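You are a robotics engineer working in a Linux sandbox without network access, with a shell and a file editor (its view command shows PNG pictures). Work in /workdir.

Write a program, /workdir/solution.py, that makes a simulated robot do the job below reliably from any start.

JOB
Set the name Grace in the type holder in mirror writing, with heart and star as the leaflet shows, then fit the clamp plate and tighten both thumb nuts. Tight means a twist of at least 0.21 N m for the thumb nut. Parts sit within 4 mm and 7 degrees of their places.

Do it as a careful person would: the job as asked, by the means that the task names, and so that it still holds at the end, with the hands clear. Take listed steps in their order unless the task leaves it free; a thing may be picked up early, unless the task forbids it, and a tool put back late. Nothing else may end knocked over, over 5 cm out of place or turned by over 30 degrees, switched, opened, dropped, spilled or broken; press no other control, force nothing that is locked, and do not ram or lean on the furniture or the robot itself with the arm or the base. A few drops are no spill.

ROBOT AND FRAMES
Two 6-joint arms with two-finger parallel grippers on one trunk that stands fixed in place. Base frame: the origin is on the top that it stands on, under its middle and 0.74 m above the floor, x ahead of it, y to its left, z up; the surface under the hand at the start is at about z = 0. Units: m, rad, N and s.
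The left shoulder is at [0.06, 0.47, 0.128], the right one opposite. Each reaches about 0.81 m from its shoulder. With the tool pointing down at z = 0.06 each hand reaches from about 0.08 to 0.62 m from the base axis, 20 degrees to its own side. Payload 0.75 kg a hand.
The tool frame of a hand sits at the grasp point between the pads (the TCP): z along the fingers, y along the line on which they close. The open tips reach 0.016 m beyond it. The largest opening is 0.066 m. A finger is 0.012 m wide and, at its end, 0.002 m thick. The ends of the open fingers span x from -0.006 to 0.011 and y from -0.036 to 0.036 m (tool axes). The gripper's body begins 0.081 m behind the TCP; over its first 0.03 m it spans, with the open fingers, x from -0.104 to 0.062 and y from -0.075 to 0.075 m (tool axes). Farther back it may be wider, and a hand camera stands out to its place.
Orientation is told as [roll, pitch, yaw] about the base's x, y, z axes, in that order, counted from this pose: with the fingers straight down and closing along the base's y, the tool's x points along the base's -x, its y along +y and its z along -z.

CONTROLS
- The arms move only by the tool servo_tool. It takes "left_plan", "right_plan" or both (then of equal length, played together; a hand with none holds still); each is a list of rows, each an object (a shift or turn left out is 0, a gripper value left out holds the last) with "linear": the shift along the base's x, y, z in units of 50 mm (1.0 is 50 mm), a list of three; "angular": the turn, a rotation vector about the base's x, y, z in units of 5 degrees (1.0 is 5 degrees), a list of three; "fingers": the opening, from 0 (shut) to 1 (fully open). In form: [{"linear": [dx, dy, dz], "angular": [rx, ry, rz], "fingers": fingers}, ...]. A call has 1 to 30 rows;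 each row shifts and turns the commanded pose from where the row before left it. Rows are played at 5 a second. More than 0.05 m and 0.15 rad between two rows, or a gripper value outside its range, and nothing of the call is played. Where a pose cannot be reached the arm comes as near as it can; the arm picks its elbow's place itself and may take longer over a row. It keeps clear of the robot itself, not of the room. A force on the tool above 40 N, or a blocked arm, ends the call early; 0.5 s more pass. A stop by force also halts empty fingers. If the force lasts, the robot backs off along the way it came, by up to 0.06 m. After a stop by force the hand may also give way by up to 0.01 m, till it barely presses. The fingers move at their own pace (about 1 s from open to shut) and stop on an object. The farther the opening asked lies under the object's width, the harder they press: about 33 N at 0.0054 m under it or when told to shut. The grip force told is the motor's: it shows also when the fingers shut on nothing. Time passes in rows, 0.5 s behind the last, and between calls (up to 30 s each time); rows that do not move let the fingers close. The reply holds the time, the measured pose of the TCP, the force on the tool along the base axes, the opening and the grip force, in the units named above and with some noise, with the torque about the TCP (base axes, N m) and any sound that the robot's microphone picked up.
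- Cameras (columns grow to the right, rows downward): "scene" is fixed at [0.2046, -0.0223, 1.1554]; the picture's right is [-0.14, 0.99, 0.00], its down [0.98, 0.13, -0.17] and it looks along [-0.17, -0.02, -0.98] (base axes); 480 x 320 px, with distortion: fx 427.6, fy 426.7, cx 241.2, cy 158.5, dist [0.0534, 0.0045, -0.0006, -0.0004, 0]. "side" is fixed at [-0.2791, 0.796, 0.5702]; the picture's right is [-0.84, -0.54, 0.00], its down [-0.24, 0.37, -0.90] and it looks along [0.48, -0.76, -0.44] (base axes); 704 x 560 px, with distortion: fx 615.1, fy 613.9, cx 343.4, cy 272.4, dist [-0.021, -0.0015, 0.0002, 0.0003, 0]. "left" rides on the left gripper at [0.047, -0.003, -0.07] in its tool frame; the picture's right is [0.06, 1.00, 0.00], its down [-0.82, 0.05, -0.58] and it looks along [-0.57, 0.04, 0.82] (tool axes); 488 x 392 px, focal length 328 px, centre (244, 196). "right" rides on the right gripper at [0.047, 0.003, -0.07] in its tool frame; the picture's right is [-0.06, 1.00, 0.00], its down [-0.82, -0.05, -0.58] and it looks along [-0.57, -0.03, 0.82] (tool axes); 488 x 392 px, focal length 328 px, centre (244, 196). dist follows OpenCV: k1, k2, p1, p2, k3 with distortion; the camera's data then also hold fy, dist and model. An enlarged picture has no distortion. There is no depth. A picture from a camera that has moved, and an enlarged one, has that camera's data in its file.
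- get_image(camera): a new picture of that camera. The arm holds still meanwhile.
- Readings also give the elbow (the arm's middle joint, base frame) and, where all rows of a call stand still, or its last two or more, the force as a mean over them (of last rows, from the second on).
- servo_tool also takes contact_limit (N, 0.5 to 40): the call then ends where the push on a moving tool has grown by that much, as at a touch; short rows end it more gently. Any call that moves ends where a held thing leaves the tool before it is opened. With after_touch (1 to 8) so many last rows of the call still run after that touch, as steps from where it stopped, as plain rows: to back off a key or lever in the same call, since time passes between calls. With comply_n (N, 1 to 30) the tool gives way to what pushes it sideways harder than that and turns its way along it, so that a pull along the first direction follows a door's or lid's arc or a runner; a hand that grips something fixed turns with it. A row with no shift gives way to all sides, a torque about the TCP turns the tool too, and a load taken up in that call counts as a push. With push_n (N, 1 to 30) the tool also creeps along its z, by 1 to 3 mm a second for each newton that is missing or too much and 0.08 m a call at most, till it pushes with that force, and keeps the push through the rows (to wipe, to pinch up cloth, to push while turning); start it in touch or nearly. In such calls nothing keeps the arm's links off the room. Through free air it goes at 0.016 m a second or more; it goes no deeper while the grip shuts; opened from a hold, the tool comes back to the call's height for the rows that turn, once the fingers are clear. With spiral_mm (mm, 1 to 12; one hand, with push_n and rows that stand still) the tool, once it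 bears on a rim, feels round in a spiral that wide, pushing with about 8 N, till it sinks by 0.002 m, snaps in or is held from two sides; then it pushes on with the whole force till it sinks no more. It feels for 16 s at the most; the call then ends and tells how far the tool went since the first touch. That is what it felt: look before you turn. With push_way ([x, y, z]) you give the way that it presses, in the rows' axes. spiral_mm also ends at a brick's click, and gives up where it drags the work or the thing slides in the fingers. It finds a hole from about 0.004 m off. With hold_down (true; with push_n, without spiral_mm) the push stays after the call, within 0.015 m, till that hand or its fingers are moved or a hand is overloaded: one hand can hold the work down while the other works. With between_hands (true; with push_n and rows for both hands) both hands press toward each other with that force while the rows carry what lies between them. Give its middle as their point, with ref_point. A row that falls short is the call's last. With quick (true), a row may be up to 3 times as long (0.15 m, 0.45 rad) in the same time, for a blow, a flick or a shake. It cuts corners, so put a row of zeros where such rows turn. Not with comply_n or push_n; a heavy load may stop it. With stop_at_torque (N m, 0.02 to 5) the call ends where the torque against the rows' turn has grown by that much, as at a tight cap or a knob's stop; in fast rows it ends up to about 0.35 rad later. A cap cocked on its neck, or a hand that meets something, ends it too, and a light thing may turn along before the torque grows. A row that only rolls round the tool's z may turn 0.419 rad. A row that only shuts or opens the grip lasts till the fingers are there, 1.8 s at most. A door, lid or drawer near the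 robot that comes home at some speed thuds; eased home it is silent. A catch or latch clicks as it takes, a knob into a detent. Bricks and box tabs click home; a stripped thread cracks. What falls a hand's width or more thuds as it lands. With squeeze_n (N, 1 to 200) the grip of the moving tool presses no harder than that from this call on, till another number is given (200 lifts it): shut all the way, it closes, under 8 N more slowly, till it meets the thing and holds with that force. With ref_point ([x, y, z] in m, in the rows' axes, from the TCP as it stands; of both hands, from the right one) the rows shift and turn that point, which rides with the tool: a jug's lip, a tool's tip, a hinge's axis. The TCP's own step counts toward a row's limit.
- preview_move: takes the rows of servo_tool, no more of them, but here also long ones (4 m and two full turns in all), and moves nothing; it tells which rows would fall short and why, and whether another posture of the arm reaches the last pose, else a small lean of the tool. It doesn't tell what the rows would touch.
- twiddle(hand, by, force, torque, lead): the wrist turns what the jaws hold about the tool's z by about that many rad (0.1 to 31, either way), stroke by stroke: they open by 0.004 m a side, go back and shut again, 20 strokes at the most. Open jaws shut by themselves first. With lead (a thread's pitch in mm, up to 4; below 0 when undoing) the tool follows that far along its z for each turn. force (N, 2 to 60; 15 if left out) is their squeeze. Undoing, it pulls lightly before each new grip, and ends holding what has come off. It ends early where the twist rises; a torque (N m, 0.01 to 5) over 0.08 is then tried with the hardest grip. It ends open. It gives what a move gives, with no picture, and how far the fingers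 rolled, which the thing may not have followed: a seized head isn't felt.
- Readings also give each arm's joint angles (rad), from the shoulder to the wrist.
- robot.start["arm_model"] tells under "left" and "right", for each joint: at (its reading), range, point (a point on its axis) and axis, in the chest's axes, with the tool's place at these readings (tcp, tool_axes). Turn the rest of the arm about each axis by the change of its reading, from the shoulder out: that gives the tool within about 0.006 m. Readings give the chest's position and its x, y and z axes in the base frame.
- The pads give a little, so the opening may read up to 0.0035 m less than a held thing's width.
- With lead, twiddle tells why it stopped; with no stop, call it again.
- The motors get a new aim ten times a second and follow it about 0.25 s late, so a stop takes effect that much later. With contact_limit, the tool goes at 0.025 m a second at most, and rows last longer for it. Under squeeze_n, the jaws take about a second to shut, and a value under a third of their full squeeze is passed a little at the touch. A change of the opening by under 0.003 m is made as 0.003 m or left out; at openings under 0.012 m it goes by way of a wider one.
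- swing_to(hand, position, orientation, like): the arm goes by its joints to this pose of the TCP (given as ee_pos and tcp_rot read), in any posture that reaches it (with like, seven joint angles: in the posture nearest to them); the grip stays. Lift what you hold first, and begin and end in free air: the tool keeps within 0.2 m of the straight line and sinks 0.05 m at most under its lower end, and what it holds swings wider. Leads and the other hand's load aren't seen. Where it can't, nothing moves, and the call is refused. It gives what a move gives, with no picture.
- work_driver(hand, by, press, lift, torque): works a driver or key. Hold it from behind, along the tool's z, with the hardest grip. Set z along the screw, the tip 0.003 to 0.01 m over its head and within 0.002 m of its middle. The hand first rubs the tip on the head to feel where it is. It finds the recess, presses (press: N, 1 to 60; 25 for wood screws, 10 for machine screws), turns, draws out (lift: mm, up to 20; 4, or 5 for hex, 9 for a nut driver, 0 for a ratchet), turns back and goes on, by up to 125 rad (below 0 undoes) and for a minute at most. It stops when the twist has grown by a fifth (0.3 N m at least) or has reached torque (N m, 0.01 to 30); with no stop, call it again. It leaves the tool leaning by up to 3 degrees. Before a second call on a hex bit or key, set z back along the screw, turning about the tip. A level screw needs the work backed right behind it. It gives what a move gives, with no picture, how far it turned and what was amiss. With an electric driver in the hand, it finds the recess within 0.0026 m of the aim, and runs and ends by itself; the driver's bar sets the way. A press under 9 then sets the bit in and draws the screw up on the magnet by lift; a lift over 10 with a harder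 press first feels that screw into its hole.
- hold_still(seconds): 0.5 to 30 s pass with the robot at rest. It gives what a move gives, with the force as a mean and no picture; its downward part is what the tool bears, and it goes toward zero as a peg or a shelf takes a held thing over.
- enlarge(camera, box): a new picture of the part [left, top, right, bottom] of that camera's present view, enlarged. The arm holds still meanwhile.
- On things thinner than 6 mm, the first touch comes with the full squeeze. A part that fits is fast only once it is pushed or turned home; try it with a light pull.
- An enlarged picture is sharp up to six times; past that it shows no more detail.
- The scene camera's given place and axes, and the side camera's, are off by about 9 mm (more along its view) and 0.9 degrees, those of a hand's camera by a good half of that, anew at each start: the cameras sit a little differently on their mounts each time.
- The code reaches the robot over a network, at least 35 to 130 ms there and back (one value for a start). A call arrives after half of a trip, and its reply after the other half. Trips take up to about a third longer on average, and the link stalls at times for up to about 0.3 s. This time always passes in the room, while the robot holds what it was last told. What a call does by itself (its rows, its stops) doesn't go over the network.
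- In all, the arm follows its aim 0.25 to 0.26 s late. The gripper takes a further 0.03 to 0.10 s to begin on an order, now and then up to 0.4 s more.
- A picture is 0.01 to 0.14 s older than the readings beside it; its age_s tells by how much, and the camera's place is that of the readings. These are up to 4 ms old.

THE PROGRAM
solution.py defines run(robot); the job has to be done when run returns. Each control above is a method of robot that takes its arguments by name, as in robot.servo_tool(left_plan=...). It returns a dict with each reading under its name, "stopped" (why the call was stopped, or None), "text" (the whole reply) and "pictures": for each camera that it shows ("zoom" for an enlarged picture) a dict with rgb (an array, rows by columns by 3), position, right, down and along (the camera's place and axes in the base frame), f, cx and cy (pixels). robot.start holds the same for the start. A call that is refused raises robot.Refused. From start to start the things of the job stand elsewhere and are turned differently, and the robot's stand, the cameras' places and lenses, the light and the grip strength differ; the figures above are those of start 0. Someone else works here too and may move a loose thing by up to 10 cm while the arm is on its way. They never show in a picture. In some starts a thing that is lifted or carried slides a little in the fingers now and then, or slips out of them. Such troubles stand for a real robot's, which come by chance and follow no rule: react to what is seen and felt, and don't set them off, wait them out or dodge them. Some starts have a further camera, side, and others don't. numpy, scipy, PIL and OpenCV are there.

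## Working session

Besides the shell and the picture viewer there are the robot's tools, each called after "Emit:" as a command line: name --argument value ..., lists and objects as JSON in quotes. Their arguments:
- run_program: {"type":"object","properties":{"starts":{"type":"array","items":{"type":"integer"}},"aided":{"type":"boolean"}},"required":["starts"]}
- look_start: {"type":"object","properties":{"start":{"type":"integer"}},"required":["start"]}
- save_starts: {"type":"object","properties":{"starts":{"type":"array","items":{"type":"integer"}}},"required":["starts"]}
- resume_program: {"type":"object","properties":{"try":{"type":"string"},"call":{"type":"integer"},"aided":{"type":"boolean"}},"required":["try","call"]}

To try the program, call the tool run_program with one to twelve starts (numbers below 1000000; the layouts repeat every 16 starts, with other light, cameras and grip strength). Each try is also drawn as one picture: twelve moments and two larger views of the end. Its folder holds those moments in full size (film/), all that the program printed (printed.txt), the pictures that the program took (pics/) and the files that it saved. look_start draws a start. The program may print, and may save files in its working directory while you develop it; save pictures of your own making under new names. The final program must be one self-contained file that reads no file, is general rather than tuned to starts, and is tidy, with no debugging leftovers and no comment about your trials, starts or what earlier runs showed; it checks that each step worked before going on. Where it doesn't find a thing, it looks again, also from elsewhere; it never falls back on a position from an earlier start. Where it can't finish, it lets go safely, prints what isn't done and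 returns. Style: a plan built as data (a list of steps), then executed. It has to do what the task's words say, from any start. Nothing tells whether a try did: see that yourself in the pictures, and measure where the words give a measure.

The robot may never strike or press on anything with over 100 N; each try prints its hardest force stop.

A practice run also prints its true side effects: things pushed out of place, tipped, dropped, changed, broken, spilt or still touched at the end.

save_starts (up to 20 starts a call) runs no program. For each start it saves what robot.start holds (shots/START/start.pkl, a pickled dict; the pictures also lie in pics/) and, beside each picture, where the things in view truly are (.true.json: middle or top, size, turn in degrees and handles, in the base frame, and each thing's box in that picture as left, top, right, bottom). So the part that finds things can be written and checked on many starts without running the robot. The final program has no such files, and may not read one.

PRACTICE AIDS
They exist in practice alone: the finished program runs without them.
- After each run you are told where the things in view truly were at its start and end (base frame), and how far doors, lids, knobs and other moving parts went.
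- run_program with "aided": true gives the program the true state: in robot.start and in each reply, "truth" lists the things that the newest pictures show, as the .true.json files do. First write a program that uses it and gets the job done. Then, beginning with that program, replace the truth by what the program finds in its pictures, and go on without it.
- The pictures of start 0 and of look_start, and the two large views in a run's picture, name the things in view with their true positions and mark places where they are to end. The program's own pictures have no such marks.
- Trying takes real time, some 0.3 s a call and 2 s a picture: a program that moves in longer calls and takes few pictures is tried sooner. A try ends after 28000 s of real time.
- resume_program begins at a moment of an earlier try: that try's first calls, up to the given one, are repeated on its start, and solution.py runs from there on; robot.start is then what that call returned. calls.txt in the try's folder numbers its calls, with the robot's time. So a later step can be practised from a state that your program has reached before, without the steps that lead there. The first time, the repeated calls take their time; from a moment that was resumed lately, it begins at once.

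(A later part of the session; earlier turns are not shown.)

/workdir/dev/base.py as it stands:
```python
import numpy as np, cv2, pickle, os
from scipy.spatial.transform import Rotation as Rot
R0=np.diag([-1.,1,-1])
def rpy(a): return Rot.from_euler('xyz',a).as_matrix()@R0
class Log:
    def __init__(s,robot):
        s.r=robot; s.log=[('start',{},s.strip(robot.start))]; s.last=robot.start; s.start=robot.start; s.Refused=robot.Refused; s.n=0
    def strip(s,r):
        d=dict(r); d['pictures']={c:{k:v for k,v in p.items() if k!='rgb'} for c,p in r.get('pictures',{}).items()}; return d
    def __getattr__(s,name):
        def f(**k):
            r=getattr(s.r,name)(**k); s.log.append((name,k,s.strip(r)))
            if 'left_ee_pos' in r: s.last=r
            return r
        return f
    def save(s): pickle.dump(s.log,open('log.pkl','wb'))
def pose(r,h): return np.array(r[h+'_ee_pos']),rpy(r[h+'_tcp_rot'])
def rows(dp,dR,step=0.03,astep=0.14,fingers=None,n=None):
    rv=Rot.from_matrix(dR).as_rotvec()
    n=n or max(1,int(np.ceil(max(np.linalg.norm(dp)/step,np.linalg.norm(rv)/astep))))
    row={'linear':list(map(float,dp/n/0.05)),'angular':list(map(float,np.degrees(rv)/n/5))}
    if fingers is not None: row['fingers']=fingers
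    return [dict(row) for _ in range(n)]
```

Emit:
run_program --starts '[1]'

```text
start 1: the program ran to its end; ended at 38 s after 46 calls; force stops 0; side effects: none; picture: runs/004_start1/film.png
truly, at the start (base frame, m): star type middle [0.237, 0.039, 0.017], turned -94.0 degrees; letter e type middle [0.297, 0.145, 0.017], turned -97.0 degrees; letter c type middle [0.341, 0.031, 0.017], turned -94.0 degrees; letter a type middle [0.349, 0.141, 0.017], turned -97.0 degrees; letter r type middle [0.246, 0.149, 0.017], turned -97.0 degrees; letter g type middle [0.293, 0.09, 0.017], turned -91.0 degrees; heart type middle [0.241, 0.094, 0.017], turned -91.0 degrees; clamp plate middle [0.43, -0.334, 0.016], turned 63.0 degrees; thumb nut middle [0.209, -0.381, 0.008], turned 22.0 degrees; thumb nut middle [0.137, -0.309, 0.008], turned -105.0 degrees; letter b type middle [0.345, 0.086, 0.017], turned -91.0 degrees; letter k type middle [0.289, 0.035, 0.017], turned -94.0 degrees; type case middle [0.293, 0.09, 0.004], turned -94.0 degrees; type holder middle [0.3, -0.263, 0.024], turned -90.0 degrees; plate rest middle [0.432, -0.247, 0.007], turned -97.0 degrees; leaflet middle [0.632, -0.19, 0.133], turned -94.0 degrees
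truly, at the end (base frame, m): star type middle [0.237, 0.039, 0.017], turned -94.0 degrees; letter e type middle [0.297, 0.145, 0.017], turned -97.0 degrees; letter c type middle [0.341, 0.031, 0.017], turned -94.0 degrees; letter a type middle [0.349, 0.141, 0.017], turned -97.0 degrees; letter r type middle [0.246, 0.149, 0.017], turned -97.0 degrees; letter g type middle [0.293, 0.09, 0.017], turned -91.0 degrees; heart type middle [0.241, 0.094, 0.017], turned -91.0 degrees; clamp plate middle [0.43, -0.334, 0.016], turned 63.0 degrees; thumb nut middle [0.209, -0.381, 0.008], turned 22.0 degrees; thumb nut middle [0.137, -0.309, 0.008], turned -105.0 degrees; type case middle [0.293, 0.09, 0.004], turned -94.0 degrees; letter k type middle [0.289, 0.035, 0.017], turned -94.0 degrees; letter b type middle [0.345, 0.086, 0.017], turned -91.0 degrees; type holder middle [0.3, -0.263, 0.024], turned -90.0 degrees; plate rest middle [0.432, -0.247, 0.007], turned -97.0 degrees; leaflet middle [0.632, -0.19, 0.133], turned -94.0 degrees
[0.4, -0.1, 1.8] None [] 15.3
right [ 0.3  -0.13  0.07] [0, 0, 90] err mm [-0.5 -3.1 -0.1] deg [-0.29  1.32 -0.11] [1.7, 2.0, 1.5] None [] 16.1
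right [ 0.299 -0.13   0.07 ] [0, 0, 90] err mm [-0.8 -3.  -0.9] deg [-0.4   1.43 -0.11] [2.0, 1.7, 0.7] None [] 16.9
right [ 0.298 -0.13   0.07 ] [0, 0, 90] err mm [-1.1 -3.3 -1.7] deg [-0.52  1.49  0.  ] [2.3, 2.5, 0.8] None [] 17.7
right [ 0.298 -0.13   0.071] [0, 0, 90] err mm [-1.3 -3.3 -2.8] deg [-0.52  1.49  0.  ] [0.4, 0.3, -0.6] None [] 18.4
right [ 0.298 -0.13   0.072] [0, 0, 90] err mm [-1.3 -3.3 -3.8] deg [-0.52  1.49  0.  ] [-0.3, 1.0, -0.7] None [] 19.2
right [ 0.298 -0.13   0.073] [0, 0, 90] err mm [-1.5 -3.6 -4.7] deg [-0.63  1.6   0.  ] [1.4, -0.2, -1.0] None [] 20.0
right [ 0.298 -0.13   0.074] [0, 0, 90] err mm [-1.6 -3.6 -5.7] deg [-0.63  1.6   0.  ] [0.6, 1.3, -0.5] None [] 20.8
right [ 0.298 -0.13   0.075] [0, 0, 90] err mm [-2.5 -4.9 -6.4] deg [-0.92  1.78 -0.  ] [-0.9, -2.0, -2.1] None [] 21.5
right [ 0.298 -0.13   0.076] [0, 0, 90] err mm [-2.4 -4.8 -7.2] deg [-0.92  1.78 -0.  ] [-1.5, -0.8, -1.9] None [] 22.3
right [ 0.298 -0.129  0.076] [0, 0, 90] err mm [-2.6 -5.  -6.7] deg [-0.92  1.78 -0.  ] [-1.6, -3.1, -1.8] None [] 23.1
right [ 0.298 -0.128  0.076] [0, 0, 90] err mm [-2.6 -5.8 -6.5] deg [-0.92  1.72 -0.  ] [-1.2, -1.5, -2.0] None [] 23.9
right [ 0.298 -0.127  0.076] [0, 0, 90] err mm [-3.1 -6.3 -6.3] deg [-0.92  1.72 -0.  ] [-1.6, -3.4, -1.4] None [] 24.6
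right [ 0.298 -0.126  0.076] [0, 0, 90] err mm [-2.7 -5.7 -4.6] deg [-0.69  1.6   0.  ] [-1.8, -2.9, -1.3] None [] 25.4
right [ 0.298 -0.125  0.076] [0, 0, 90] err mm [-2.4 -4.8 -2.9] deg [-0.52  1.49  0.  ] [-2.3, -3.6, -0.6] None [] 26.2
right [ 0.298 -0.124  0.076] [0, 0, 90] err mm [-2.3 -4.7 -1.8] deg [-0.4   1.32  0.01] [-3.2, -4.7, -0.7] None [] 27.0
right [ 0.3 -0.3  0.2] [0, 0, 0] err mm [-0.1  0.5 -3.8] deg [-0.18  0.57  0.69] [2.2, 1.7, -0.7] None [] 29.9
left [0.32 0.09 0.13] [0, 0, 0] err mm [ 1.6  2.1 -6.7] deg [ 1.09  0.8  -0.01] [3.9, -5.5, 0.5] None [] 31.3
left [0.293 0.09  0.055] [0, 0, 0] err mm [-0.7  2.   6.7] deg [-0.17 -0.17 -0.06] [1.4, -2.6, 1.5] None [] 32.6
left [0.293 0.09  0.055] [0, 0, -90] err mm [-3.2  4.   5. ] deg [-0.29  1.43  0.33] [-3.2, 4.7, -0.9] None [] 35.8
left [0.293 0.09  0.1  ] [0, 0, -90] err mm [ -3.9   5.3 -12.3] deg [ 1.38  2.69 -0.09] [-1.2, 0.2, -2.8] None [] 36.9
left [0.293 0.09  0.1  ] [0, 0, -90] err mm [ -3.5   5.2 -11. ] deg [ 1.38  2.58 -0.04] [-1.2, 1.3, -3.6] None [] 38.0
```

```bash
cd /workdir; cat runs/004_start1/printed.txt | head -60; ls runs/004_start1 runs/004_start1/pics | grep -v json; cat > dev/mont.py <<'E'
import sys,cv2,numpy as np
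def mont(files,out,cols=3,scale=1.0):
    im=[cv2.imread(f) if isinstance(f,str) else f for f in files]
    h=max(i.shape[0] for i in im); w=max(i.shape[1] for i in im)
    res=[]
    for f,i in zip(files,im):
        c=np.zeros((h,w,3),np.uint8); c[:i.shape[0],:i.shape[1]]=i
        c=cv2.resize(c,None,fx=scale,fy=scale,interpolation=cv2.INTER_CUBIC if scale>1 else cv2.INTER_AREA)
        if isinstance(f,str): cv2.putText(c,f.split('/')[-1][:-4],(3,14),0,0.45,(0,0,255),1)
        res.append(c)
    while len(res)%cols: res.append(np.zeros_like(res[0]))
    cv2.imwrite(out,np.vstack([np.hstack(res[i:i+cols]) for i in range(0,len(res),cols)]))
if __name__=='__main__':
    mont(sys.argv[3:],'/workdir/tmp/a.png',int(sys.argv[1]),float(sys.argv[2]))
E
python3 dev/mont.py 3 1 $(ls runs/004_start1/pics/*.png | grep -v 000_)
```

```text
right [ 0.3 -0.2  0.2] [0, 0, 0] err mm [-2.3  1.3  1.2] deg [-0.17  0.29  0.12] [1.4, 2.9, 1.7] None [] 1.2
time: 1.2
left_ee_pos: [0.3457, 0.0784, 0.2398]
left_tcp_rot: [0.014, 0.01, -0.003]
left_ft_force: [1.0, 0.1, 0.8]
left_ft_torque: [0.13, 0.12, 0.02]
left_gripper_width: 0.0659
left_gripper_force: 0.2
left_joint angles: [0.941, 0.511, 0.0, 0.794, 0.0, 1.854, 0.937]
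left_elbow: [0.177, 0.3089, 0.361]
right_ee_pos: [0.2977, -0.1987, 0.2012]
right_tcp_rot: [-0.003, 0.005, 0.002]
right_ft_force: [1.4, 2.9, 1.7]
right_ft_torque: [-0.07, 0.06, -0.01]
right_gripper_width: 0.0659
right_gripper_force: 0.0
right_joint angles: [0.85, 0.012, 0.0, 1.646, 0.002, 1.491, 0.846]
right_elbow: [0.1019, -0.4228, 0.427]
right joints allow a turn about the tool's z of: [2.094, -3.84]
chest position: [-0.0002, 0.0002, 0.1281]
chest axes: [[1.0, 0.0, 0.0], [0.0, 1.0, 0.0], [0.0, 0.0, 1.0]]
right [ 0.32 -0.2   0.12] [0, 0, 0] err mm [-2.2 -1.2  8. ] deg [ 0.46 -0.34  0.12] [0.3, 1.2, 1.9] None [] 2.4
right [ 0.3  -0.2   0.12] [0, 0, 90] err mm [ 0.2 -1.2 -5.1] deg [-0.62  1.78 -0.63] [3.1, 2.9, 0.7] None [] 5.4
right [ 0.3  -0.13  0.07] [0, 0, 90] err mm [-3.4 -7.1  2.2] deg [-0.4   1.38 -0.11] [-2.3, -3.1, -0.2] None [] 6.6
taken
right [ 0.301 -0.13   0.07 ] [0, 0, 90] err mm [-3.8 -5.7  1.1] deg [-0.4   1.38 -0.11] [-3.5, -3.9, -0.1] None [] 7.5
right [ 0.302 -0.13   0.07 ] [0, 0, 90] err mm [-4.1 -4.6  1.4] deg [-0.29  1.43 -0.11] [-3.6, -4.0, -0.4] None [] 8.3
right [ 0.303 -0.13   0.07 ] [0, 0, 90] err mm [-4.  -3.8  1.6] deg [-0.23  1.32 -0.11] [-2.3, -4.7, 0.5] None [] 9.1
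right [ 0.304 -0.13   0.07 ] [0, 0, 90] err mm [-4.1 -3.9  1.8] deg [-0.23  1.32 -0.11] [-2.6, -2.4, -0.6] None [] 9.9
right [ 0.305 -0.13   0.07 ] [0, 0, 90] err mm [-4.2 -4.7  1. ] deg [-0.28  1.32 -0.22] [-2.3, -3.0, 0.1] None [] 10.6
right [ 0.306 -0.13   0.07 ] [0, 0, 90] err mm [-3.8 -3.9  1.2] deg [-0.11  1.2  -0.22] [-3.1, -3.6, 0.9] None [] 11.4
right [ 0.305 -0.13   0.07 ] [0, 0, 90] err mm [-2.7 -3.8  1.3] deg [-0.11  1.2  -0.22] [-2.0, -2.1, -0.5] None [] 12.2
right [ 0.304 -0.13   0.07 ] [0, 0, 90] err mm [-1.6 -3.7  1.3] deg [-0.11  1.2  -0.22] [-0.4, -0.5, 0.8] None [] 13.0
right [ 0.303 -0.13   0.07 ] [0, 0, 90] err mm [-1.3 -3.4  1.3] deg [-0.11  1.2  -0.1 ] [0.0, -0.6, 1.4] None [] 13.8
right [ 0.302 -0.13   0.07 ] [0, 0, 90] err mm [-0.3 -3.3  1.2] deg [-0.11  1.2  -0.1 ] [1.7, 0.2, 1.1] None [] 14.6
right [ 0.301 -0.13   0.07 ] [0, 0, 90] err mm [-0.4 -2.2  0.7] deg [-0.11  1.2  -0.1 ] [0.4, -0.1, 1.8] None [] 15.3
right [ 0.3  -0.13  0.07] [0, 0, 90] err mm [-0.5 -3.1 -0.1] deg [-0.29  1.32 -0.11] [1.7, 2.0, 1.5] None [] 16.1
right [ 0.299 -0.13   0.07 ] [0, 0, 90] err mm [-0.8 -3.  -0.9] deg [-0.4   1.43 -0.11] [2.0, 1.7, 0.7] None [] 16.9
right [ 0.298 -0.13   0.07 ] [0, 0, 90] err mm [-1.1 -3.3 -1.7] deg [-0.52  1.49  0.  ] [2.3, 2.5, 0.8] None [] 17.7
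right [ 0.298 -0.13   0.071] [0, 0, 90] err mm [-1.3 -3.3 -2.8] deg [-0.52  1.49  0.  ] [0.4, 0.3, -0.6] None [] 18.4
right [ 0.298 -0.13   0.072] [0, 0, 90] err mm [-1.3 -3.3 -3.8] deg [-0.52  1.49  0.  ] [-0.3, 1.0, -0.7] None [] 19.2
right [ 0.298 -0.13   0.073] [0, 0, 90] err mm [-1.5 -3.6 -4.7] deg [-0.63  1.6   0.  ] [1.4, -0.2, -1.0] None [] 20.0
right [ 0.298 -0.13   0.074] [0, 0, 90] err mm [-1.6 -3.6 -5.7] deg [-0.63  1.6   0.  ] [0.6, 1.3, -0.5] None [] 20.8
right [ 0.298 -0.13   0.075] [0, 0, 90] err mm [-2.5 -4.9 -6.4] deg [-0.92  1.78 -0.  ] [-0.9, -2.0, -2.1] None [] 21.5
right [ 0.298 -0.13   0.076] [0, 0, 90] err mm [-2.4 -4.8 -7.2] deg [-0.92  1.78 -0.  ] [-1.5, -0.8, -1.9] None [] 22.3
right [ 0.298 -0.129  0.076] [0, 0, 90] err mm [-2.6 -5.  -6.7] deg [-0.92  1.78 -0.  ] [-1.6, -3.1, -1.8] None [] 23.1
right [ 0.298 -0.128  0.076] [0, 0, 90] err mm [-2.6 -5.8 -6.5] deg [-0.92  1.72 -0.  ] [-1.2, -1.5, -2.0] None [] 23.9
right [ 0.298 -0.127  0.076] [0, 0, 90] err mm [-3.1 -6.3 -6.3] deg [-0.92  1.72 -0.  ] [-1.6, -3.4, -1.4] None [] 24.6
right [ 0.298 -0.126  0.076] [0, 0, 90] err mm [-2.7 -5.7 -4.6] deg [-0.69  1.6   0.  ] [-1.8, -2.9, -1.3] None [] 25.4
right [ 0.298 -0.125  0.076] [0, 0, 90] err mm [-2.4 -4.8 -2.9] deg [-0.52  1.49  0.  ] [-2.3, -3.6, -0.6] None [] 26.2
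right [ 0.298 -0.124  0.076] [0, 0, 90] err mm [-2.3 -4.7 -1.8] deg [-0.4   1.32  0.01] [-3.2, -4.7, -0.7] None [] 27.0
right [ 0.3 -0.3  0.2] [0, 0, 0] err mm [-0.1  0.5 -3.8] deg [-0.18  0.57  0.69] [2.2, 1.7, -0.7] None [] 29.9
left [0.32 0.09 0.13] [0, 0, 0] err mm [ 1.6  2.1 -6.7] deg [ 1.09  0.8  -0.01] [3.9, -5.5, 0.5] None [] 31.3
left [0.293 0.09  0.055] [0, 0, 0] err mm [-0.7  2.   6.7] deg [-0.17 -0.17 -0.06] [1.4, -2.6, 1.5] None [] 32.6
left [0.293 0.09  0.055] [0, 0, -90] err mm [-3.2  4.   5. ] deg [-0.29  1.43  0.33] [-3.2, 4.7, -0.9] None [] 35.8
left [0.293 0.09  0.1  ] [0, 0, -90] err mm [ -3.9   5.3 -12.3] deg [ 1.38  2.69 -0.09] [-1.2, 0.2, -2.8] None [] 36.9
left [0.293 0.09  0.1  ] [0, 0, -90] err mm [ -3.5   5.2 -11. ] deg [ 1.38  2.58 -0.04] [-1.2, 1.3, -3.6] None [] 38.0
runs/004_start1:
calls.txt
film
film.png
log.pkl
pics
printed.txt
solution.py

runs/004_start1/pics:
000_left.png
000_right.png
000_scene.png
000_side.png
003_right.png
006_right.png
008_right.png
041_left.png
044_left.png
045_zoom.png
047_left.png
048_zoom.png
050_left.png
053_left.png
```

View /workdir/tmp/a.png

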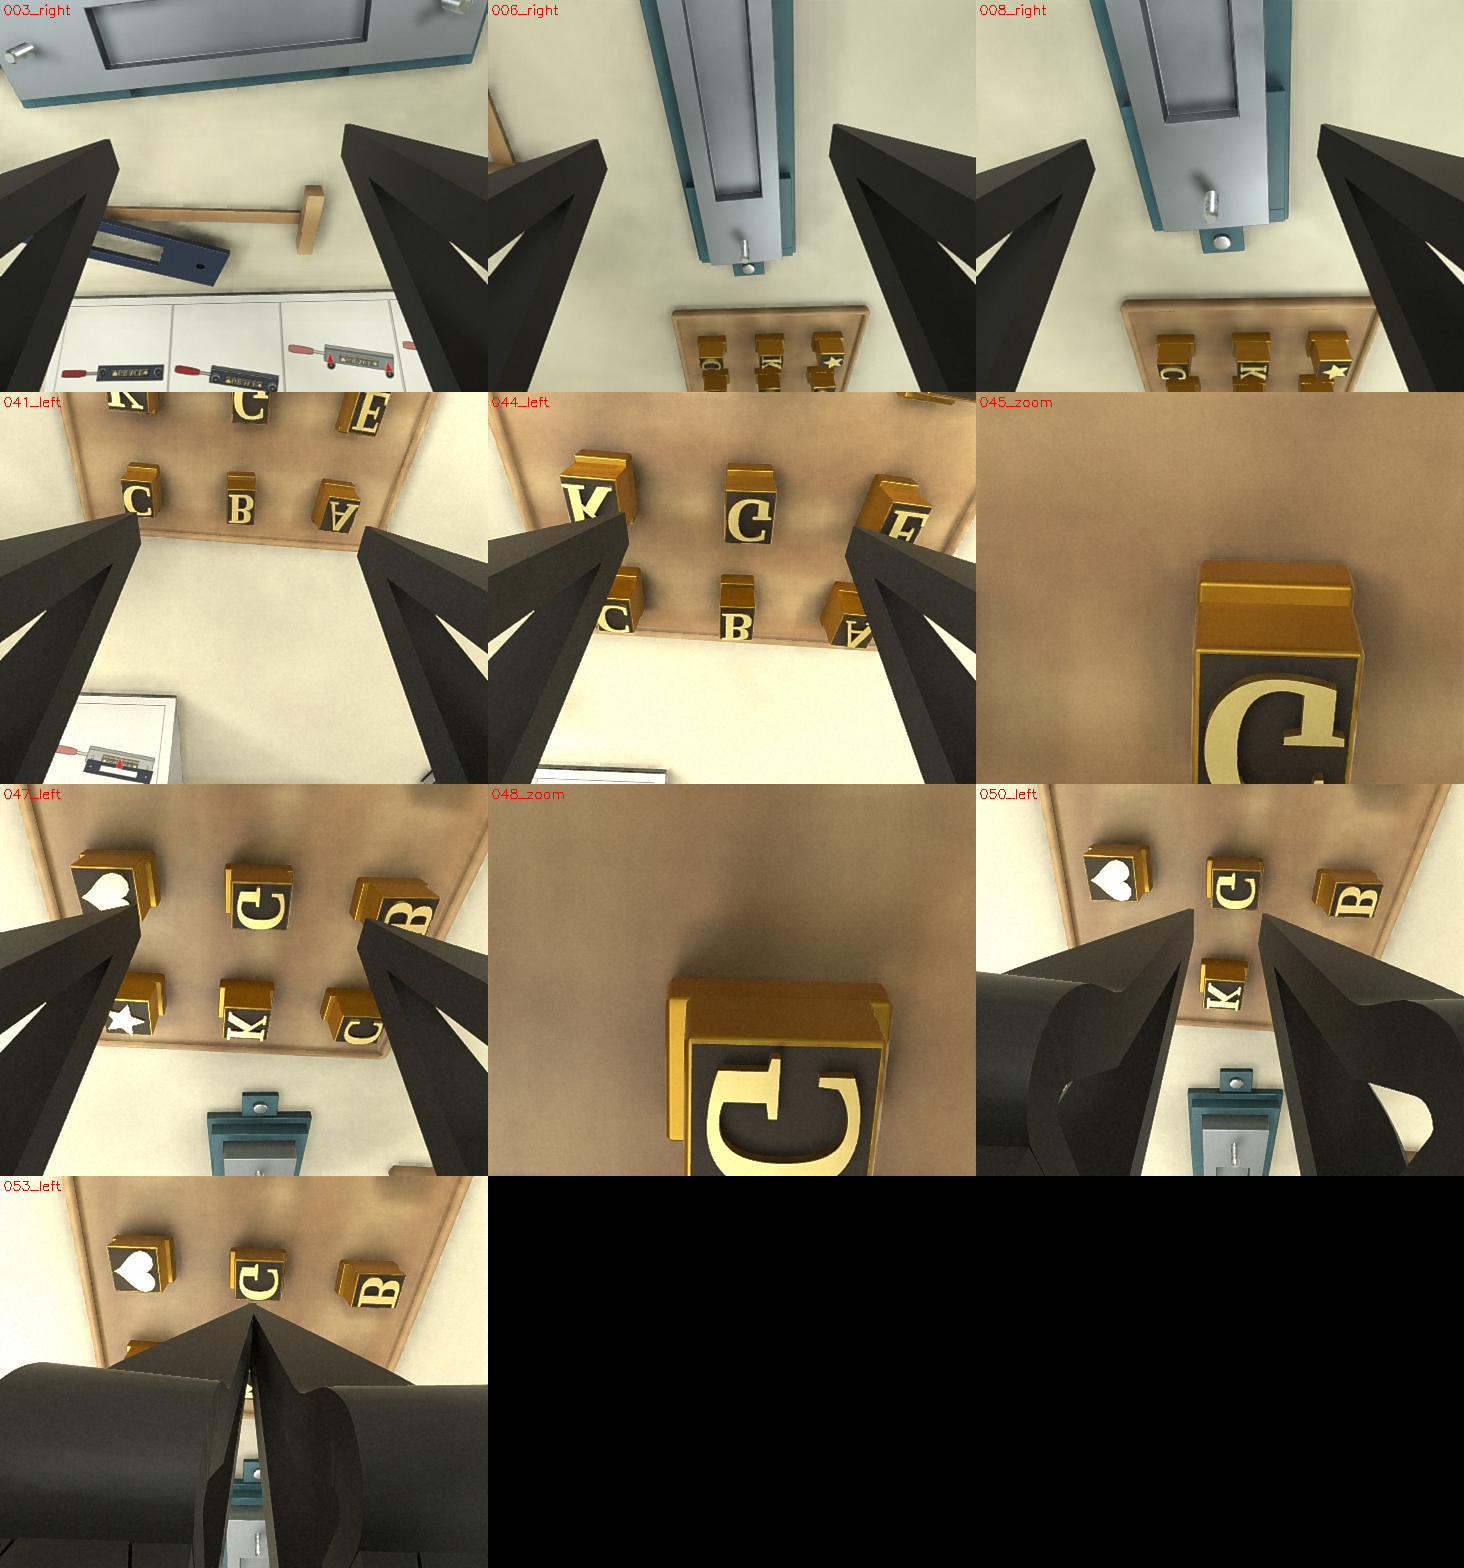

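```bash
cd /workdir; cat > dev/kin.py <<'E'
import numpy as np
from scipy.spatial.transform import Rotation as Rot
J=[0,1,3,4,5,6]
class Kin:
    def __init__(s,m,chest=(0,0,0.128)):
        s.q0=np.array(m['at'])[J]; s.pt=np.array(m['point'])[J]+chest; ax=np.array(m['axis'])[J]; s.ax=ax/np.linalg.norm(ax,axis=1)[:,None]
        s.tcp=np.array(m['tcp'])+chest; u,_,v=np.linalg.svd(np.array(m['tool_axes']).T); s.R=u@v; s.range=np.array(m['range'])[J]
    def fk(s,q,jac=False):
        R=np.eye(3);t=np.zeros(3);A=[];P=[]
        for i in range(6):
            A.append(R@s.ax[i]);P.append(R@s.pt[i]+t)
            r=Rot.from_rotvec(s.ax[i]*(q[i]-s.q0[i])).as_matrix()
            t=t+R@(s.pt[i]-r@s.pt[i]);R=R@r
        p=R@s.tcp+t;Q=R@s.R
        if jac: return p,Q,np.array([np.r_[np.cross(a,p-c),a] for a,c in zip(A,P)]).T
        return p,Q
    def ik(s,p,R,q):
        q=np.array(q,float)
        for _ in range(50):
            a,B,Jm=s.fk(q,True); e=np.r_[p-a,Rot.from_matrix(R@B.T).as_rotvec()]
            if np.abs(e).max()<1e-7: break
            d=np.linalg.solve(Jm.T@Jm+1e-7*np.eye(6),Jm.T@e); q+=d*min(1,0.3/np.abs(d).max())
        return q
E
cat > dev/a1.py <<'E'
import sys;sys.path.insert(0,'dev')
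from base import *; from kin import *
np.set_printoptions(precision=1,suppress=True,linewidth=200)
L=pickle.load(open('runs/004_start1/log.pkl','rb'))
st=L[0][2]
for h in('right','left'):
    K=Kin(st['arm_model'][h]); p,R=pose(st,h)
    for n,k,r in L[1:]:
        if h+'_plan' not in k: continue
        for row in k[h+'_plan']:
            p=p+np.array(row['linear'])*.05; R=Rot.from_rotvec(np.radians(5*np.array(row['angular']))).as_matrix()@R
        q=np.array(r[h+'_joint angles'])[J]; a,B=K.fk(q); pm,Rm=pose(r,h)
        qc=K.ik(p,R,q); qm=K.ik(pm,Rm,q)
        print(h,'fkerr',(a-pm)*1e3,'qc',qc*1e3,'qm-qc',(qm-qc)*1e3)
E
python3 dev/a1.py
```

```text
right fkerr [ 0.  -0.2  0.2] qc [ 843.9   10.1 1653.     0.7 1478.9  843.1] qm-qc [ 6.2  1.5 -5.8  1.8  9.9  4. ]
right fkerr [ 0.2 -0.   0.4] qc [ 804.1  109.7 1800.8    0.7 1231.6  803.1] qm-qc [  1.4 -22.    0.7   1.3  11.3  -1.1]
right fkerr [-0.3 -0.2 -0.1] qc [ 844.5   67.9 1855.3   -0.4 1218.9 -726.9] qm-qc [-11.4  21.3  -9.   16.8  16.6  -6.2]
right fkerr [-0.2  0.1 -0.1] qc [ 956.4  297.2 1713.2   -0.4 1131.7 -615. ] qm-qc [-10.7 -14.3  14.   16.9  20.1 -15.9]
right fkerr [ 0.1  0.  -0.1] qc [ 954.4  298.9 1710.6   -0.4 1132.6 -617. ] qm-qc [ -8.  -10.1  11.7  16.9  18.2 -13.2]
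right fkerr [ 0.2 -0.   0.2] qc [ 952.5  300.6 1708.    -0.4 1133.6 -618.9] qm-qc [ -6.8  -9.    8.9  19.   18.8 -12.9]
right fkerr [ 0.6 -0.1  0.5] qc [ 950.5  302.3 1705.3   -0.4 1134.5 -620.9] qm-qc [ -5.4  -8.4   7.1  17.9  18.  -10.9]
right fkerr [ 0.4 -0.5  0.3] qc [ 948.6  304.1 1702.7   -0.4 1135.4 -622.8] qm-qc [ -5.3  -9.    7.5  17.8  18.4 -10.9]
right fkerr [0.1 0.4 0. ] qc [ 946.7  305.8 1700.    -0.4 1136.4 -624.7] qm-qc [-6.  -9.6 11.2 17.2 15.9 -9.3]
right fkerr [-0.1 -0.1  0.2] qc [ 944.7  307.5 1697.3   -0.4 1137.3 -626.7] qm-qc [-5.7 -9.4 10.1 17.3 13.2 -9.1]
right fkerr [0.2 0.3 0.6] qc [ 946.7  305.8 1700.    -0.4 1136.4 -624.7] qm-qc [ -7.7  -7.3   6.7  17.3  14.7 -11.1]
right fkerr [ 0.   0.1 -0.2] qc [ 948.6  304.1 1702.7   -0.4 1135.4 -622.8] qm-qc [ -9.7  -5.2   3.4  17.3  15.8 -13. ]
right fkerr [ 0.1  0.3 -0.2] qc [ 950.5  302.3 1705.3   -0.4 1134.5 -620.9] qm-qc [ -9.8  -3.9   1.4  17.3  16.5 -15.2]
right fkerr [ 0.3  0.5 -0.1] qc [ 952.5  300.6 1708.    -0.4 1133.6 -618.9] qm-qc [-11.6  -1.8  -1.4  17.3  17.3 -17. ]
right fkerr [ 0.  -0.4 -0.1] qc [ 954.4  298.9 1710.6   -0.4 1132.6 -617. ] qm-qc [ -9.9   1.3  -4.4  17.4  17.1 -15.3]
right fkerr [-0.1  0.2 -0.1] qc [ 956.4  297.2 1713.2   -0.4 1131.7 -615. ] qm-qc [-10.9   2.2  -2.8  17.3  18.1 -16.3]
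right fkerr [0.1 0.1 0.1] qc [ 958.4  295.5 1715.9   -0.4 1130.8 -613. ] qm-qc [-10.5   4.7  -3.6  17.8  19.2 -16. ]
right fkerr [ 0.5 -0.1 -0.1] qc [ 960.3  293.8 1718.5   -0.4 1129.9 -611.1] qm-qc [-10.1   5.9  -2.4  17.4  19.1 -17.5]
right fkerr [ 0.5 -0.4 -0.3] qc [ 960.3  292.4 1716.9   -0.4 1132.9 -611.1] qm-qc [ -9.7   7.   -0.2  17.5  15.6 -17.2]
right fkerr [-0.1  0.1 -0.3] qc [ 960.3  291.  1715.3   -0.4 1135.8 -611.1] qm-qc [ -9.7   8.4   1.4  17.5  12.7 -17.2]
right fkerr [-0.2  0.  -0.4] qc [ 960.3  289.6 1713.8   -0.4 1138.8 -611.1] qm-qc [-10.   10.3   1.9  17.9  13.1 -17.5]
right fkerr [-0.2 -0.2  0.4] qc [ 960.3  288.3 1712.2   -0.4 1141.7 -611.1] qm-qc [ -9.8  11.5   3.8  17.9  10.  -17.4]
right fkerr [0.  0.3 0.4] qc [ 960.3  286.9 1710.6   -0.4 1144.7 -611.1] qm-qc [ -9.6  11.2   6.9  17.4  13.  -16.8]
right fkerr [-0.1  0.2  0.2] qc [ 960.3  285.6 1709.    -0.4 1147.6 -611.1] qm-qc [ -9.7  12.7   7.5  17.4  10.9 -16.9]
right fkerr [-0.4  0.   0.3] qc [ 961.7  288.  1705.3   -0.4 1148.9 -609.7] qm-qc [ -9.5  11.1   8.1  17.4  11.9 -16.7]
right fkerr [-0.4 -0.2  0.1] qc [ 963.1  290.5 1701.5   -0.4 1150.2 -608.3] qm-qc [-10.3   8.5  11.3  16.5  10.7 -17.1]
right fkerr [-0.2  0.3  0.4] qc [ 964.5  292.9 1697.8   -0.4 1151.5 -606.9] qm-qc [ -9.9   6.1  14.2  16.6  10.2 -16.8]
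right fkerr [-0.1  0.1  0. ] qc [ 965.8  295.4 1694.    -0.4 1152.8 -605.6] qm-qc [-10.2   3.2  12.3  17.4  10.5 -17.3]
right fkerr [-0.1 -0.2  0.2] qc [ 967.2  297.8 1690.3   -0.4 1154.1 -604.2] qm-qc [ -9.6   1.4   8.7  17.5  12.2 -16.7]
right fkerr [ 0.6 -0.2  0.2] qc [ 968.5  300.3 1686.5   -0.4 1155.4 -602.9] qm-qc [ -9.   -1.7   9.4  16.1  11.3 -15.6]
right fkerr [-0.2 -0.2  0.5] qc [ 616.1 -208.6 1893.3    0.6 1457.4  615.3] qm-qc [ -0.6   8.7   4.2   3.2  -2.9 -13. ]
left fkerr [ 0.3 -0.2  0.4] qc [ 970.5  376.4 1380.3    0.6 1385.5  969.6] qm-qc [-5.8 18.  -5.4  0.7 10.9 -6. ]
left fkerr [ 0.1 -0.5  0.7] qc [1020.5  406.2 1595.8    0.7 1140.1 1019.4] qm-qc [ -0.6 -17.9   4.6  -1.1   9.2  -1.1]
left fkerr [ 0.5  0.1 -0.4] qc [1020.8  406.4 1595.4   -0.6 1140.5 -550.6] qm-qc [ -9.4 -16.8   9.3  26.1  16.5 -14.3]
left fkerr [-0.5 -0.4  0. ] qc [1020.8  352.5 1520.6   -0.5 1269.3 -550.6] qm-qc [-11.   21.1  11.   28.1  13.4 -21.2]
left fkerr [-0.2 -0.6 -0.2] qc [1020.8  352.5 1520.6   -0.5 1269.3 -550.6] qm-qc [-10.9  20.    8.2  26.4  16.2 -19.6]
```

```bash
cd /workdir; cat dev/kin.py | tail -n +3 > /tmp/k.py; cat > dev/rig.py <<'E'
import time
CAM={'left':np.array([0.047,-0.003,-0.07]),'right':np.array([0.047,0.003,-0.07])}
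class Rig:
    def __init__(s,robot):
        s.rb=Log(robot); s.cmd={h:pose(robot.start,h) for h in('left','right')}
        s.K={h:Kin(robot.start['arm_model'][h]) for h in s.cmd}
    def send(s,h,p,R,**k):
        f=k.pop('fingers',None); pl=rows(p-s.cmd[h][0],R@s.cmd[h][1].T,fingers=f,step=k.pop('step',0.03))
        for i in range(0,len(pl),30): r=s.rb.servo_tool(**{h+'_plan':pl[i:i+30]},**k)
        s.cmd[h]=(np.array(p),R)
        if r['stopped']: print('STOP',r['stopped'])
        return r
    def go(s,h,p,a,**k): return s.send(h,np.array(p,float),rpy(np.radians(a)),**k)
    def look(s,h,t,yaw,lean,dist,up=0.3):
        # lean: camera ray's angle from vertical
        R=Rot.from_euler('z',yaw,degrees=True).as_matrix()@Rot.from_euler('y',-(lean-(35-np.degrees(up))),degrees=True).as_matrix()@R0
        d=Rot.from_euler('z',yaw,degrees=True).apply([np.sin(np.radians(lean)),0,-np.cos(np.radians(lean))])
        p=np.array(t)-d*dist-R@CAM[h]
        hi=max(p[2],s.cmd[h][0][2],0.12)
        s.send(h,np.r_[s.cmd[h][0][:2],hi],s.cmd[h][1]); s.send(h,np.r_[p[:2],hi],R)
        r=s.send(h,p,R); r=s.rb.hold_still(seconds=0.5); print(h,np.round(p,3),'tip z',(p+R[:,2]*.016)[2].round(3),r[h+'_ee_pos'])
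    def shots(s,h,z=True):
        s.rb.get_image(camera=h)
        if z: s.rb.enlarge(camera=h,box=[142,14,346,178])
E
cat > dev/e2.py <<'E'
def run(robot):
    g=Rig(robot); t=time.time()
    H=np.array([0.3,-0.2005,0.022])
    for tt,yaw,lean,dist in [(H+[0,.08,0],90,15,.14),(H+[0,.08,0],0,55,.16),(H+[0,.08,0],60,50,.16),(H+[0,0,0],0,10,.2),(H+[0,-.08,0],0,15,.14),(H+[0,-.09,0],-45,45,.16),
        ([.132,-.359,.008],0,55,.16),([.132,-.359,.008],0,10,.14),([.415,-.155,.005],45,15,.14),([.41,-.37,.01],30,30,.22)]:
        g.look('right',tt,yaw,lean,dist); t1=time.time(); g.shots('right'); print(t1-t,time.time()-t1); t=time.time()
    g.go('right',[.3,-.4,.2],[0,0,0])
    for tt,yaw,lean,dist in [([.174,.116,.017],-90,65,.17),([.174,.061,.017],-20,60,.17)]:
        g.look('left',tt,yaw,lean,dist); g.shots('left')
    g.rb.save()
E
cat dev/base.py /tmp/k.py dev/rig.py dev/e2.py > solution.py
```

```text
(no output)
```

Emit:
run_program --starts '[14]'

```text
start 14: the program ran to its end; ended at 67 s after 73 calls; force stops 0; side effects: none; picture: runs/005_start14/film.png
truly, at the start (base frame, m): star type middle [0.179, 0.005, 0.017], turned -88.0 degrees; letter e type middle [0.226, 0.118, 0.017], turned -91.0 degrees; letter c type middle [0.283, 0.01, 0.017], turned -88.0 degrees; letter a type middle [0.278, 0.12, 0.017], turned -91.0 degrees; letter r type middle [0.174, 0.115, 0.017], turned -91.0 degrees; letter g type middle [0.228, 0.063, 0.017], turned -85.0 degrees; heart type middle [0.176, 0.06, 0.017], turned -85.0 degrees; clamp plate middle [0.427, -0.072, 0.003], turned 95.0 degrees; thumb nut middle [0.122, -0.114, 0.008], turned -29.0 degrees; thumb nut middle [0.132, -0.359, 0.008], turned 171.0 degrees; type holder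 middle [0.3, -0.263, 0.024], turned -90.0 degrees; letter b type middle [0.28, 0.065, 0.017], turned -85.0 degrees; type case middle [0.228, 0.063, 0.004], turned -88.0 degrees; letter k type middle [0.231, 0.008, 0.017], turned -88.0 degrees; plate rest middle [0.41, -0.37, 0.007], turned -90.0 degrees; leaflet middle [0.627, -0.191, 0.133], turned -86.0 degrees
truly, at the end (base frame, m): star type middle [0.179, 0.005, 0.017], turned -88.0 degrees; letter e type middle [0.226, 0.118, 0.017], turned -91.0 degrees; letter c type middle [0.283, 0.01, 0.017], turned -88.0 degrees; letter a type middle [0.278, 0.12, 0.017], turned -91.0 degrees; letter r type middle [0.174, 0.115, 0.017], turned -91.0 degrees; letter g type middle [0.228, 0.063, 0.017], turned -85.0 degrees; heart type middle [0.176, 0.06, 0.017], turned -85.0 degrees; clamp plate middle [0.427, -0.072, 0.003], turned 95.0 degrees; thumb nut middle [0.122, -0.114, 0.008], turned -29.0 degrees; thumb nut middle [0.132, -0.359, 0.008], turned 171.0 degrees; type case middle [0.228, 0.063, 0.004], turned -88.0 degrees; letter k type middle [0.231, 0.008, 0.017], turned -88.0 degrees; letter b type middle [0.28, 0.065, 0.017], turned -85.0 degrees; plate rest middle [0.41, -0.37, 0.007], turned -90.0 degrees; type holder middle [0.3, -0.263, 0.024], turned -90.0 degrees; leaflet middle [0.627, -0.191, 0.133], turned -86.0 degrees
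right [ 0.303 -0.113  0.085] tip z 0.069 [0.303, -0.1137, 0.0902]
4.449074745178223 0.7258737087249756
right [ 0.249 -0.124  0.086] tip z 0.074 [0.2488, -0.1245, 0.0939]
4.439448595046997 0.8365211486816406
right [ 0.28  -0.161  0.091] tip z 0.077 [0.2788, -0.1628, 0.0963]
4.027814149856567 1.8632586002349854
right [ 0.302 -0.204  0.143] tip z 0.127 [0.3011, -0.2045, 0.1459]
3.74713397026062 0.8048453330993652
right [ 0.307 -0.284  0.085] tip z 0.069 [0.3067, -0.2843, 0.0921]
2.66034197807312 1.026608943939209
right [ 0.27  -0.265  0.094] tip z 0.08 [0.2703, -0.2635, 0.0999]
3.3511476516723633 0.8549370765686035
right [ 0.081 -0.362  0.072] tip z 0.06 [0.0881, -0.3582, 0.1257]
3.4438960552215576 0.801398754119873
right [ 0.145 -0.362  0.07 ] tip z 0.054 [0.152, -0.3585, 0.1252]
3.439762592315674 0.7006251811981201
right [ 0.422 -0.152  0.068] tip z 0.052 [0.4274, -0.149, 0.1191]
4.454409837722778 0.8368411064147949
right [ 0.369 -0.397  0.142] tip z 0.126 [0.3786, -0.3939, 0.19]
4.2325663566589355 0.9005053043365479
left [0.177 0.187 0.076] tip z 0.065 [0.1756, 0.1868, 0.0853]
left [0.114 0.086 0.082] tip z 0.07 [0.1151, 0.0879, 0.0897]
```

```bash
cd /workdir; d=$(ls -d runs/* | tail -1); python3 dev/mont.py 3 1 $(ls $d/pics/*zoom.png)
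```

```text
(no output)
```

View /workdir/tmp/a.png

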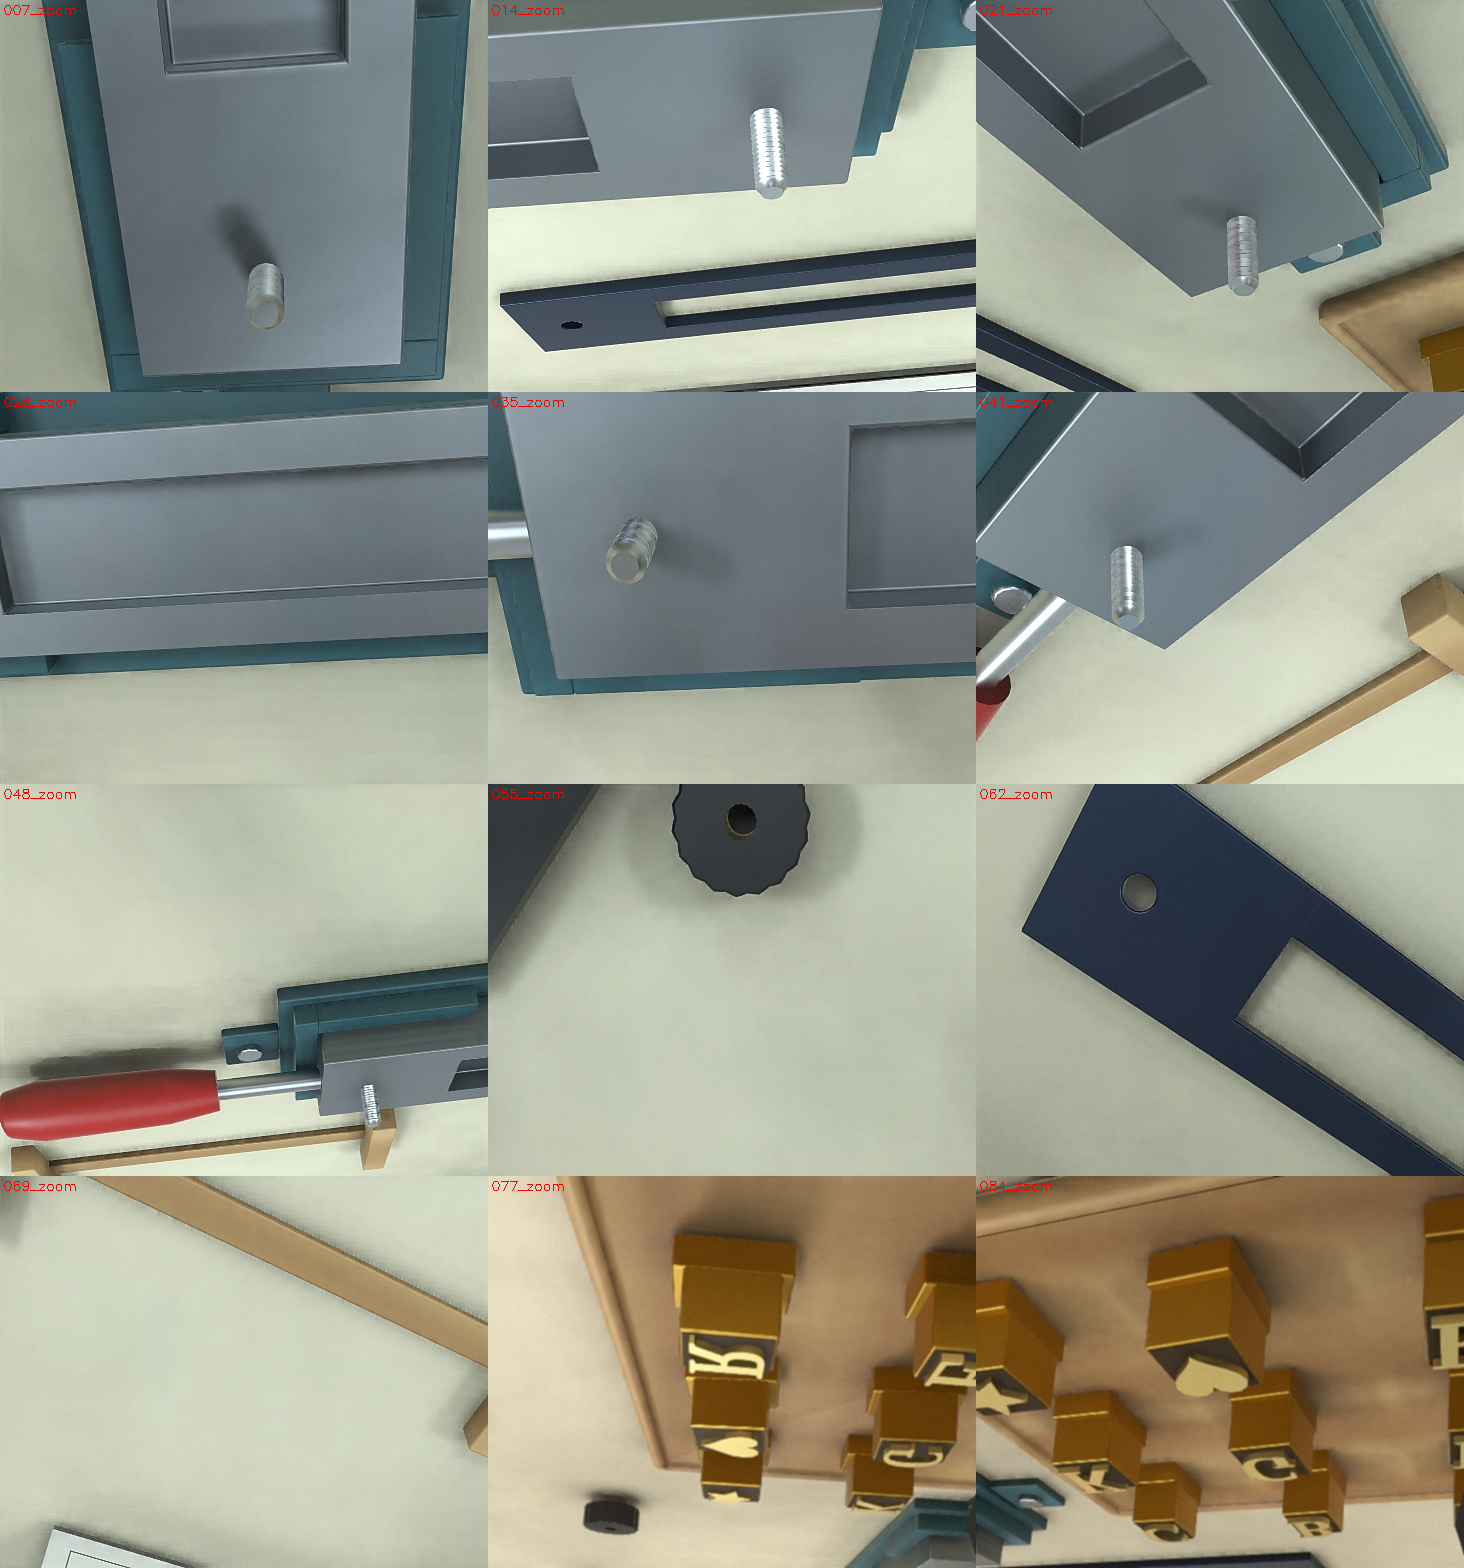

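```bash
cd /workdir; python3 -c "
import pickle
L=pickle.load(open('runs/005_start14/log.pkl','rb'))
keys=set()
for i,(n,k,r) in enumerate(L):
    ex=[l for l in r['text'].split('\n') if not l.startswith(('time','left_','right_','chest','taken')) and 'allow' not in l and 'cx and cy' not in l]
    if ex: print(i,n,ex,r['stopped'],r.get('right_ee_pos'))
    keys|=set(r)
print(keys)
print(L[6][2]); print(L[5][2])
"
```

```text
38 servo_tool ["right hand out of reach, approached as far as the arm can: row 8 (row 8: the arm would meet the robot's body; short by 0.009 m and 0.035 rad)"] None [0.0884, -0.3577, 0.1261]
39 servo_tool ["right hand out of reach, approached as far as the arm can: row 1 (row 1: the arm would meet the robot's body; short by 0.024 m and 0.0 rad)"] None [0.088, -0.3579, 0.1259]
{'2.39 times; it has an f, cx and cy of its own', 'arm_model', 'left_gripper_force', 'left_ft_force', 'left_ft_torque', "left joints allow a turn about the tool's z of", 'time', 'right_ft_torque', 'right_gripper_force', 'left_tcp_rot', 'chest position', 'right hand out of reach, approached as far as the arm can', 'right_mean force', 'right_joint angles', 'pictures', "right joints allow a turn about the tool's z of", 'chest axes', 'right_gripper_width', 'left_mean force', 'left_joint angles', 'text', 'taken', 'left_gripper_width', 'stopped', 'left_ee_pos', 'left_elbow', 'right_ft_force', 'right_ee_pos', 'right_tcp_rot', 'right_elbow'}
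{'stopped': None, 'text': '2.39 times; it has an f, cx and cy of its own', '2.39 times; it has an f, cx and cy of its own': '', 'pictures': {'zoom': {'position': array([ 0.302 , -0.1581,  0.162 ]), 'right': array([-0.998 ,  0.0617,  0.0156]), 'down': array([0.0604, 0.8396, 0.5398]), 'along': array([ 0.0202,  0.5397, -0.8416]), 'f': 784.9, 'cx': 244.0, 'cy': 435.0, 'age_s': 0.019}}}
{'stopped': None, 'text': 'taken', 'taken': '', 'pictures': {'right': {'position': array([ 0.302 , -0.1581,  0.162 ]), 'right': array([-0.998 ,  0.0617,  0.0156]), 'down': array([0.0603, 0.8396, 0.5398]), 'along': array([ 0.0202,  0.5398, -0.8416]), 'f': 328.4, 'cx': 244.0, 'cy': 196.0, 'age_s': 0.036}}}
```

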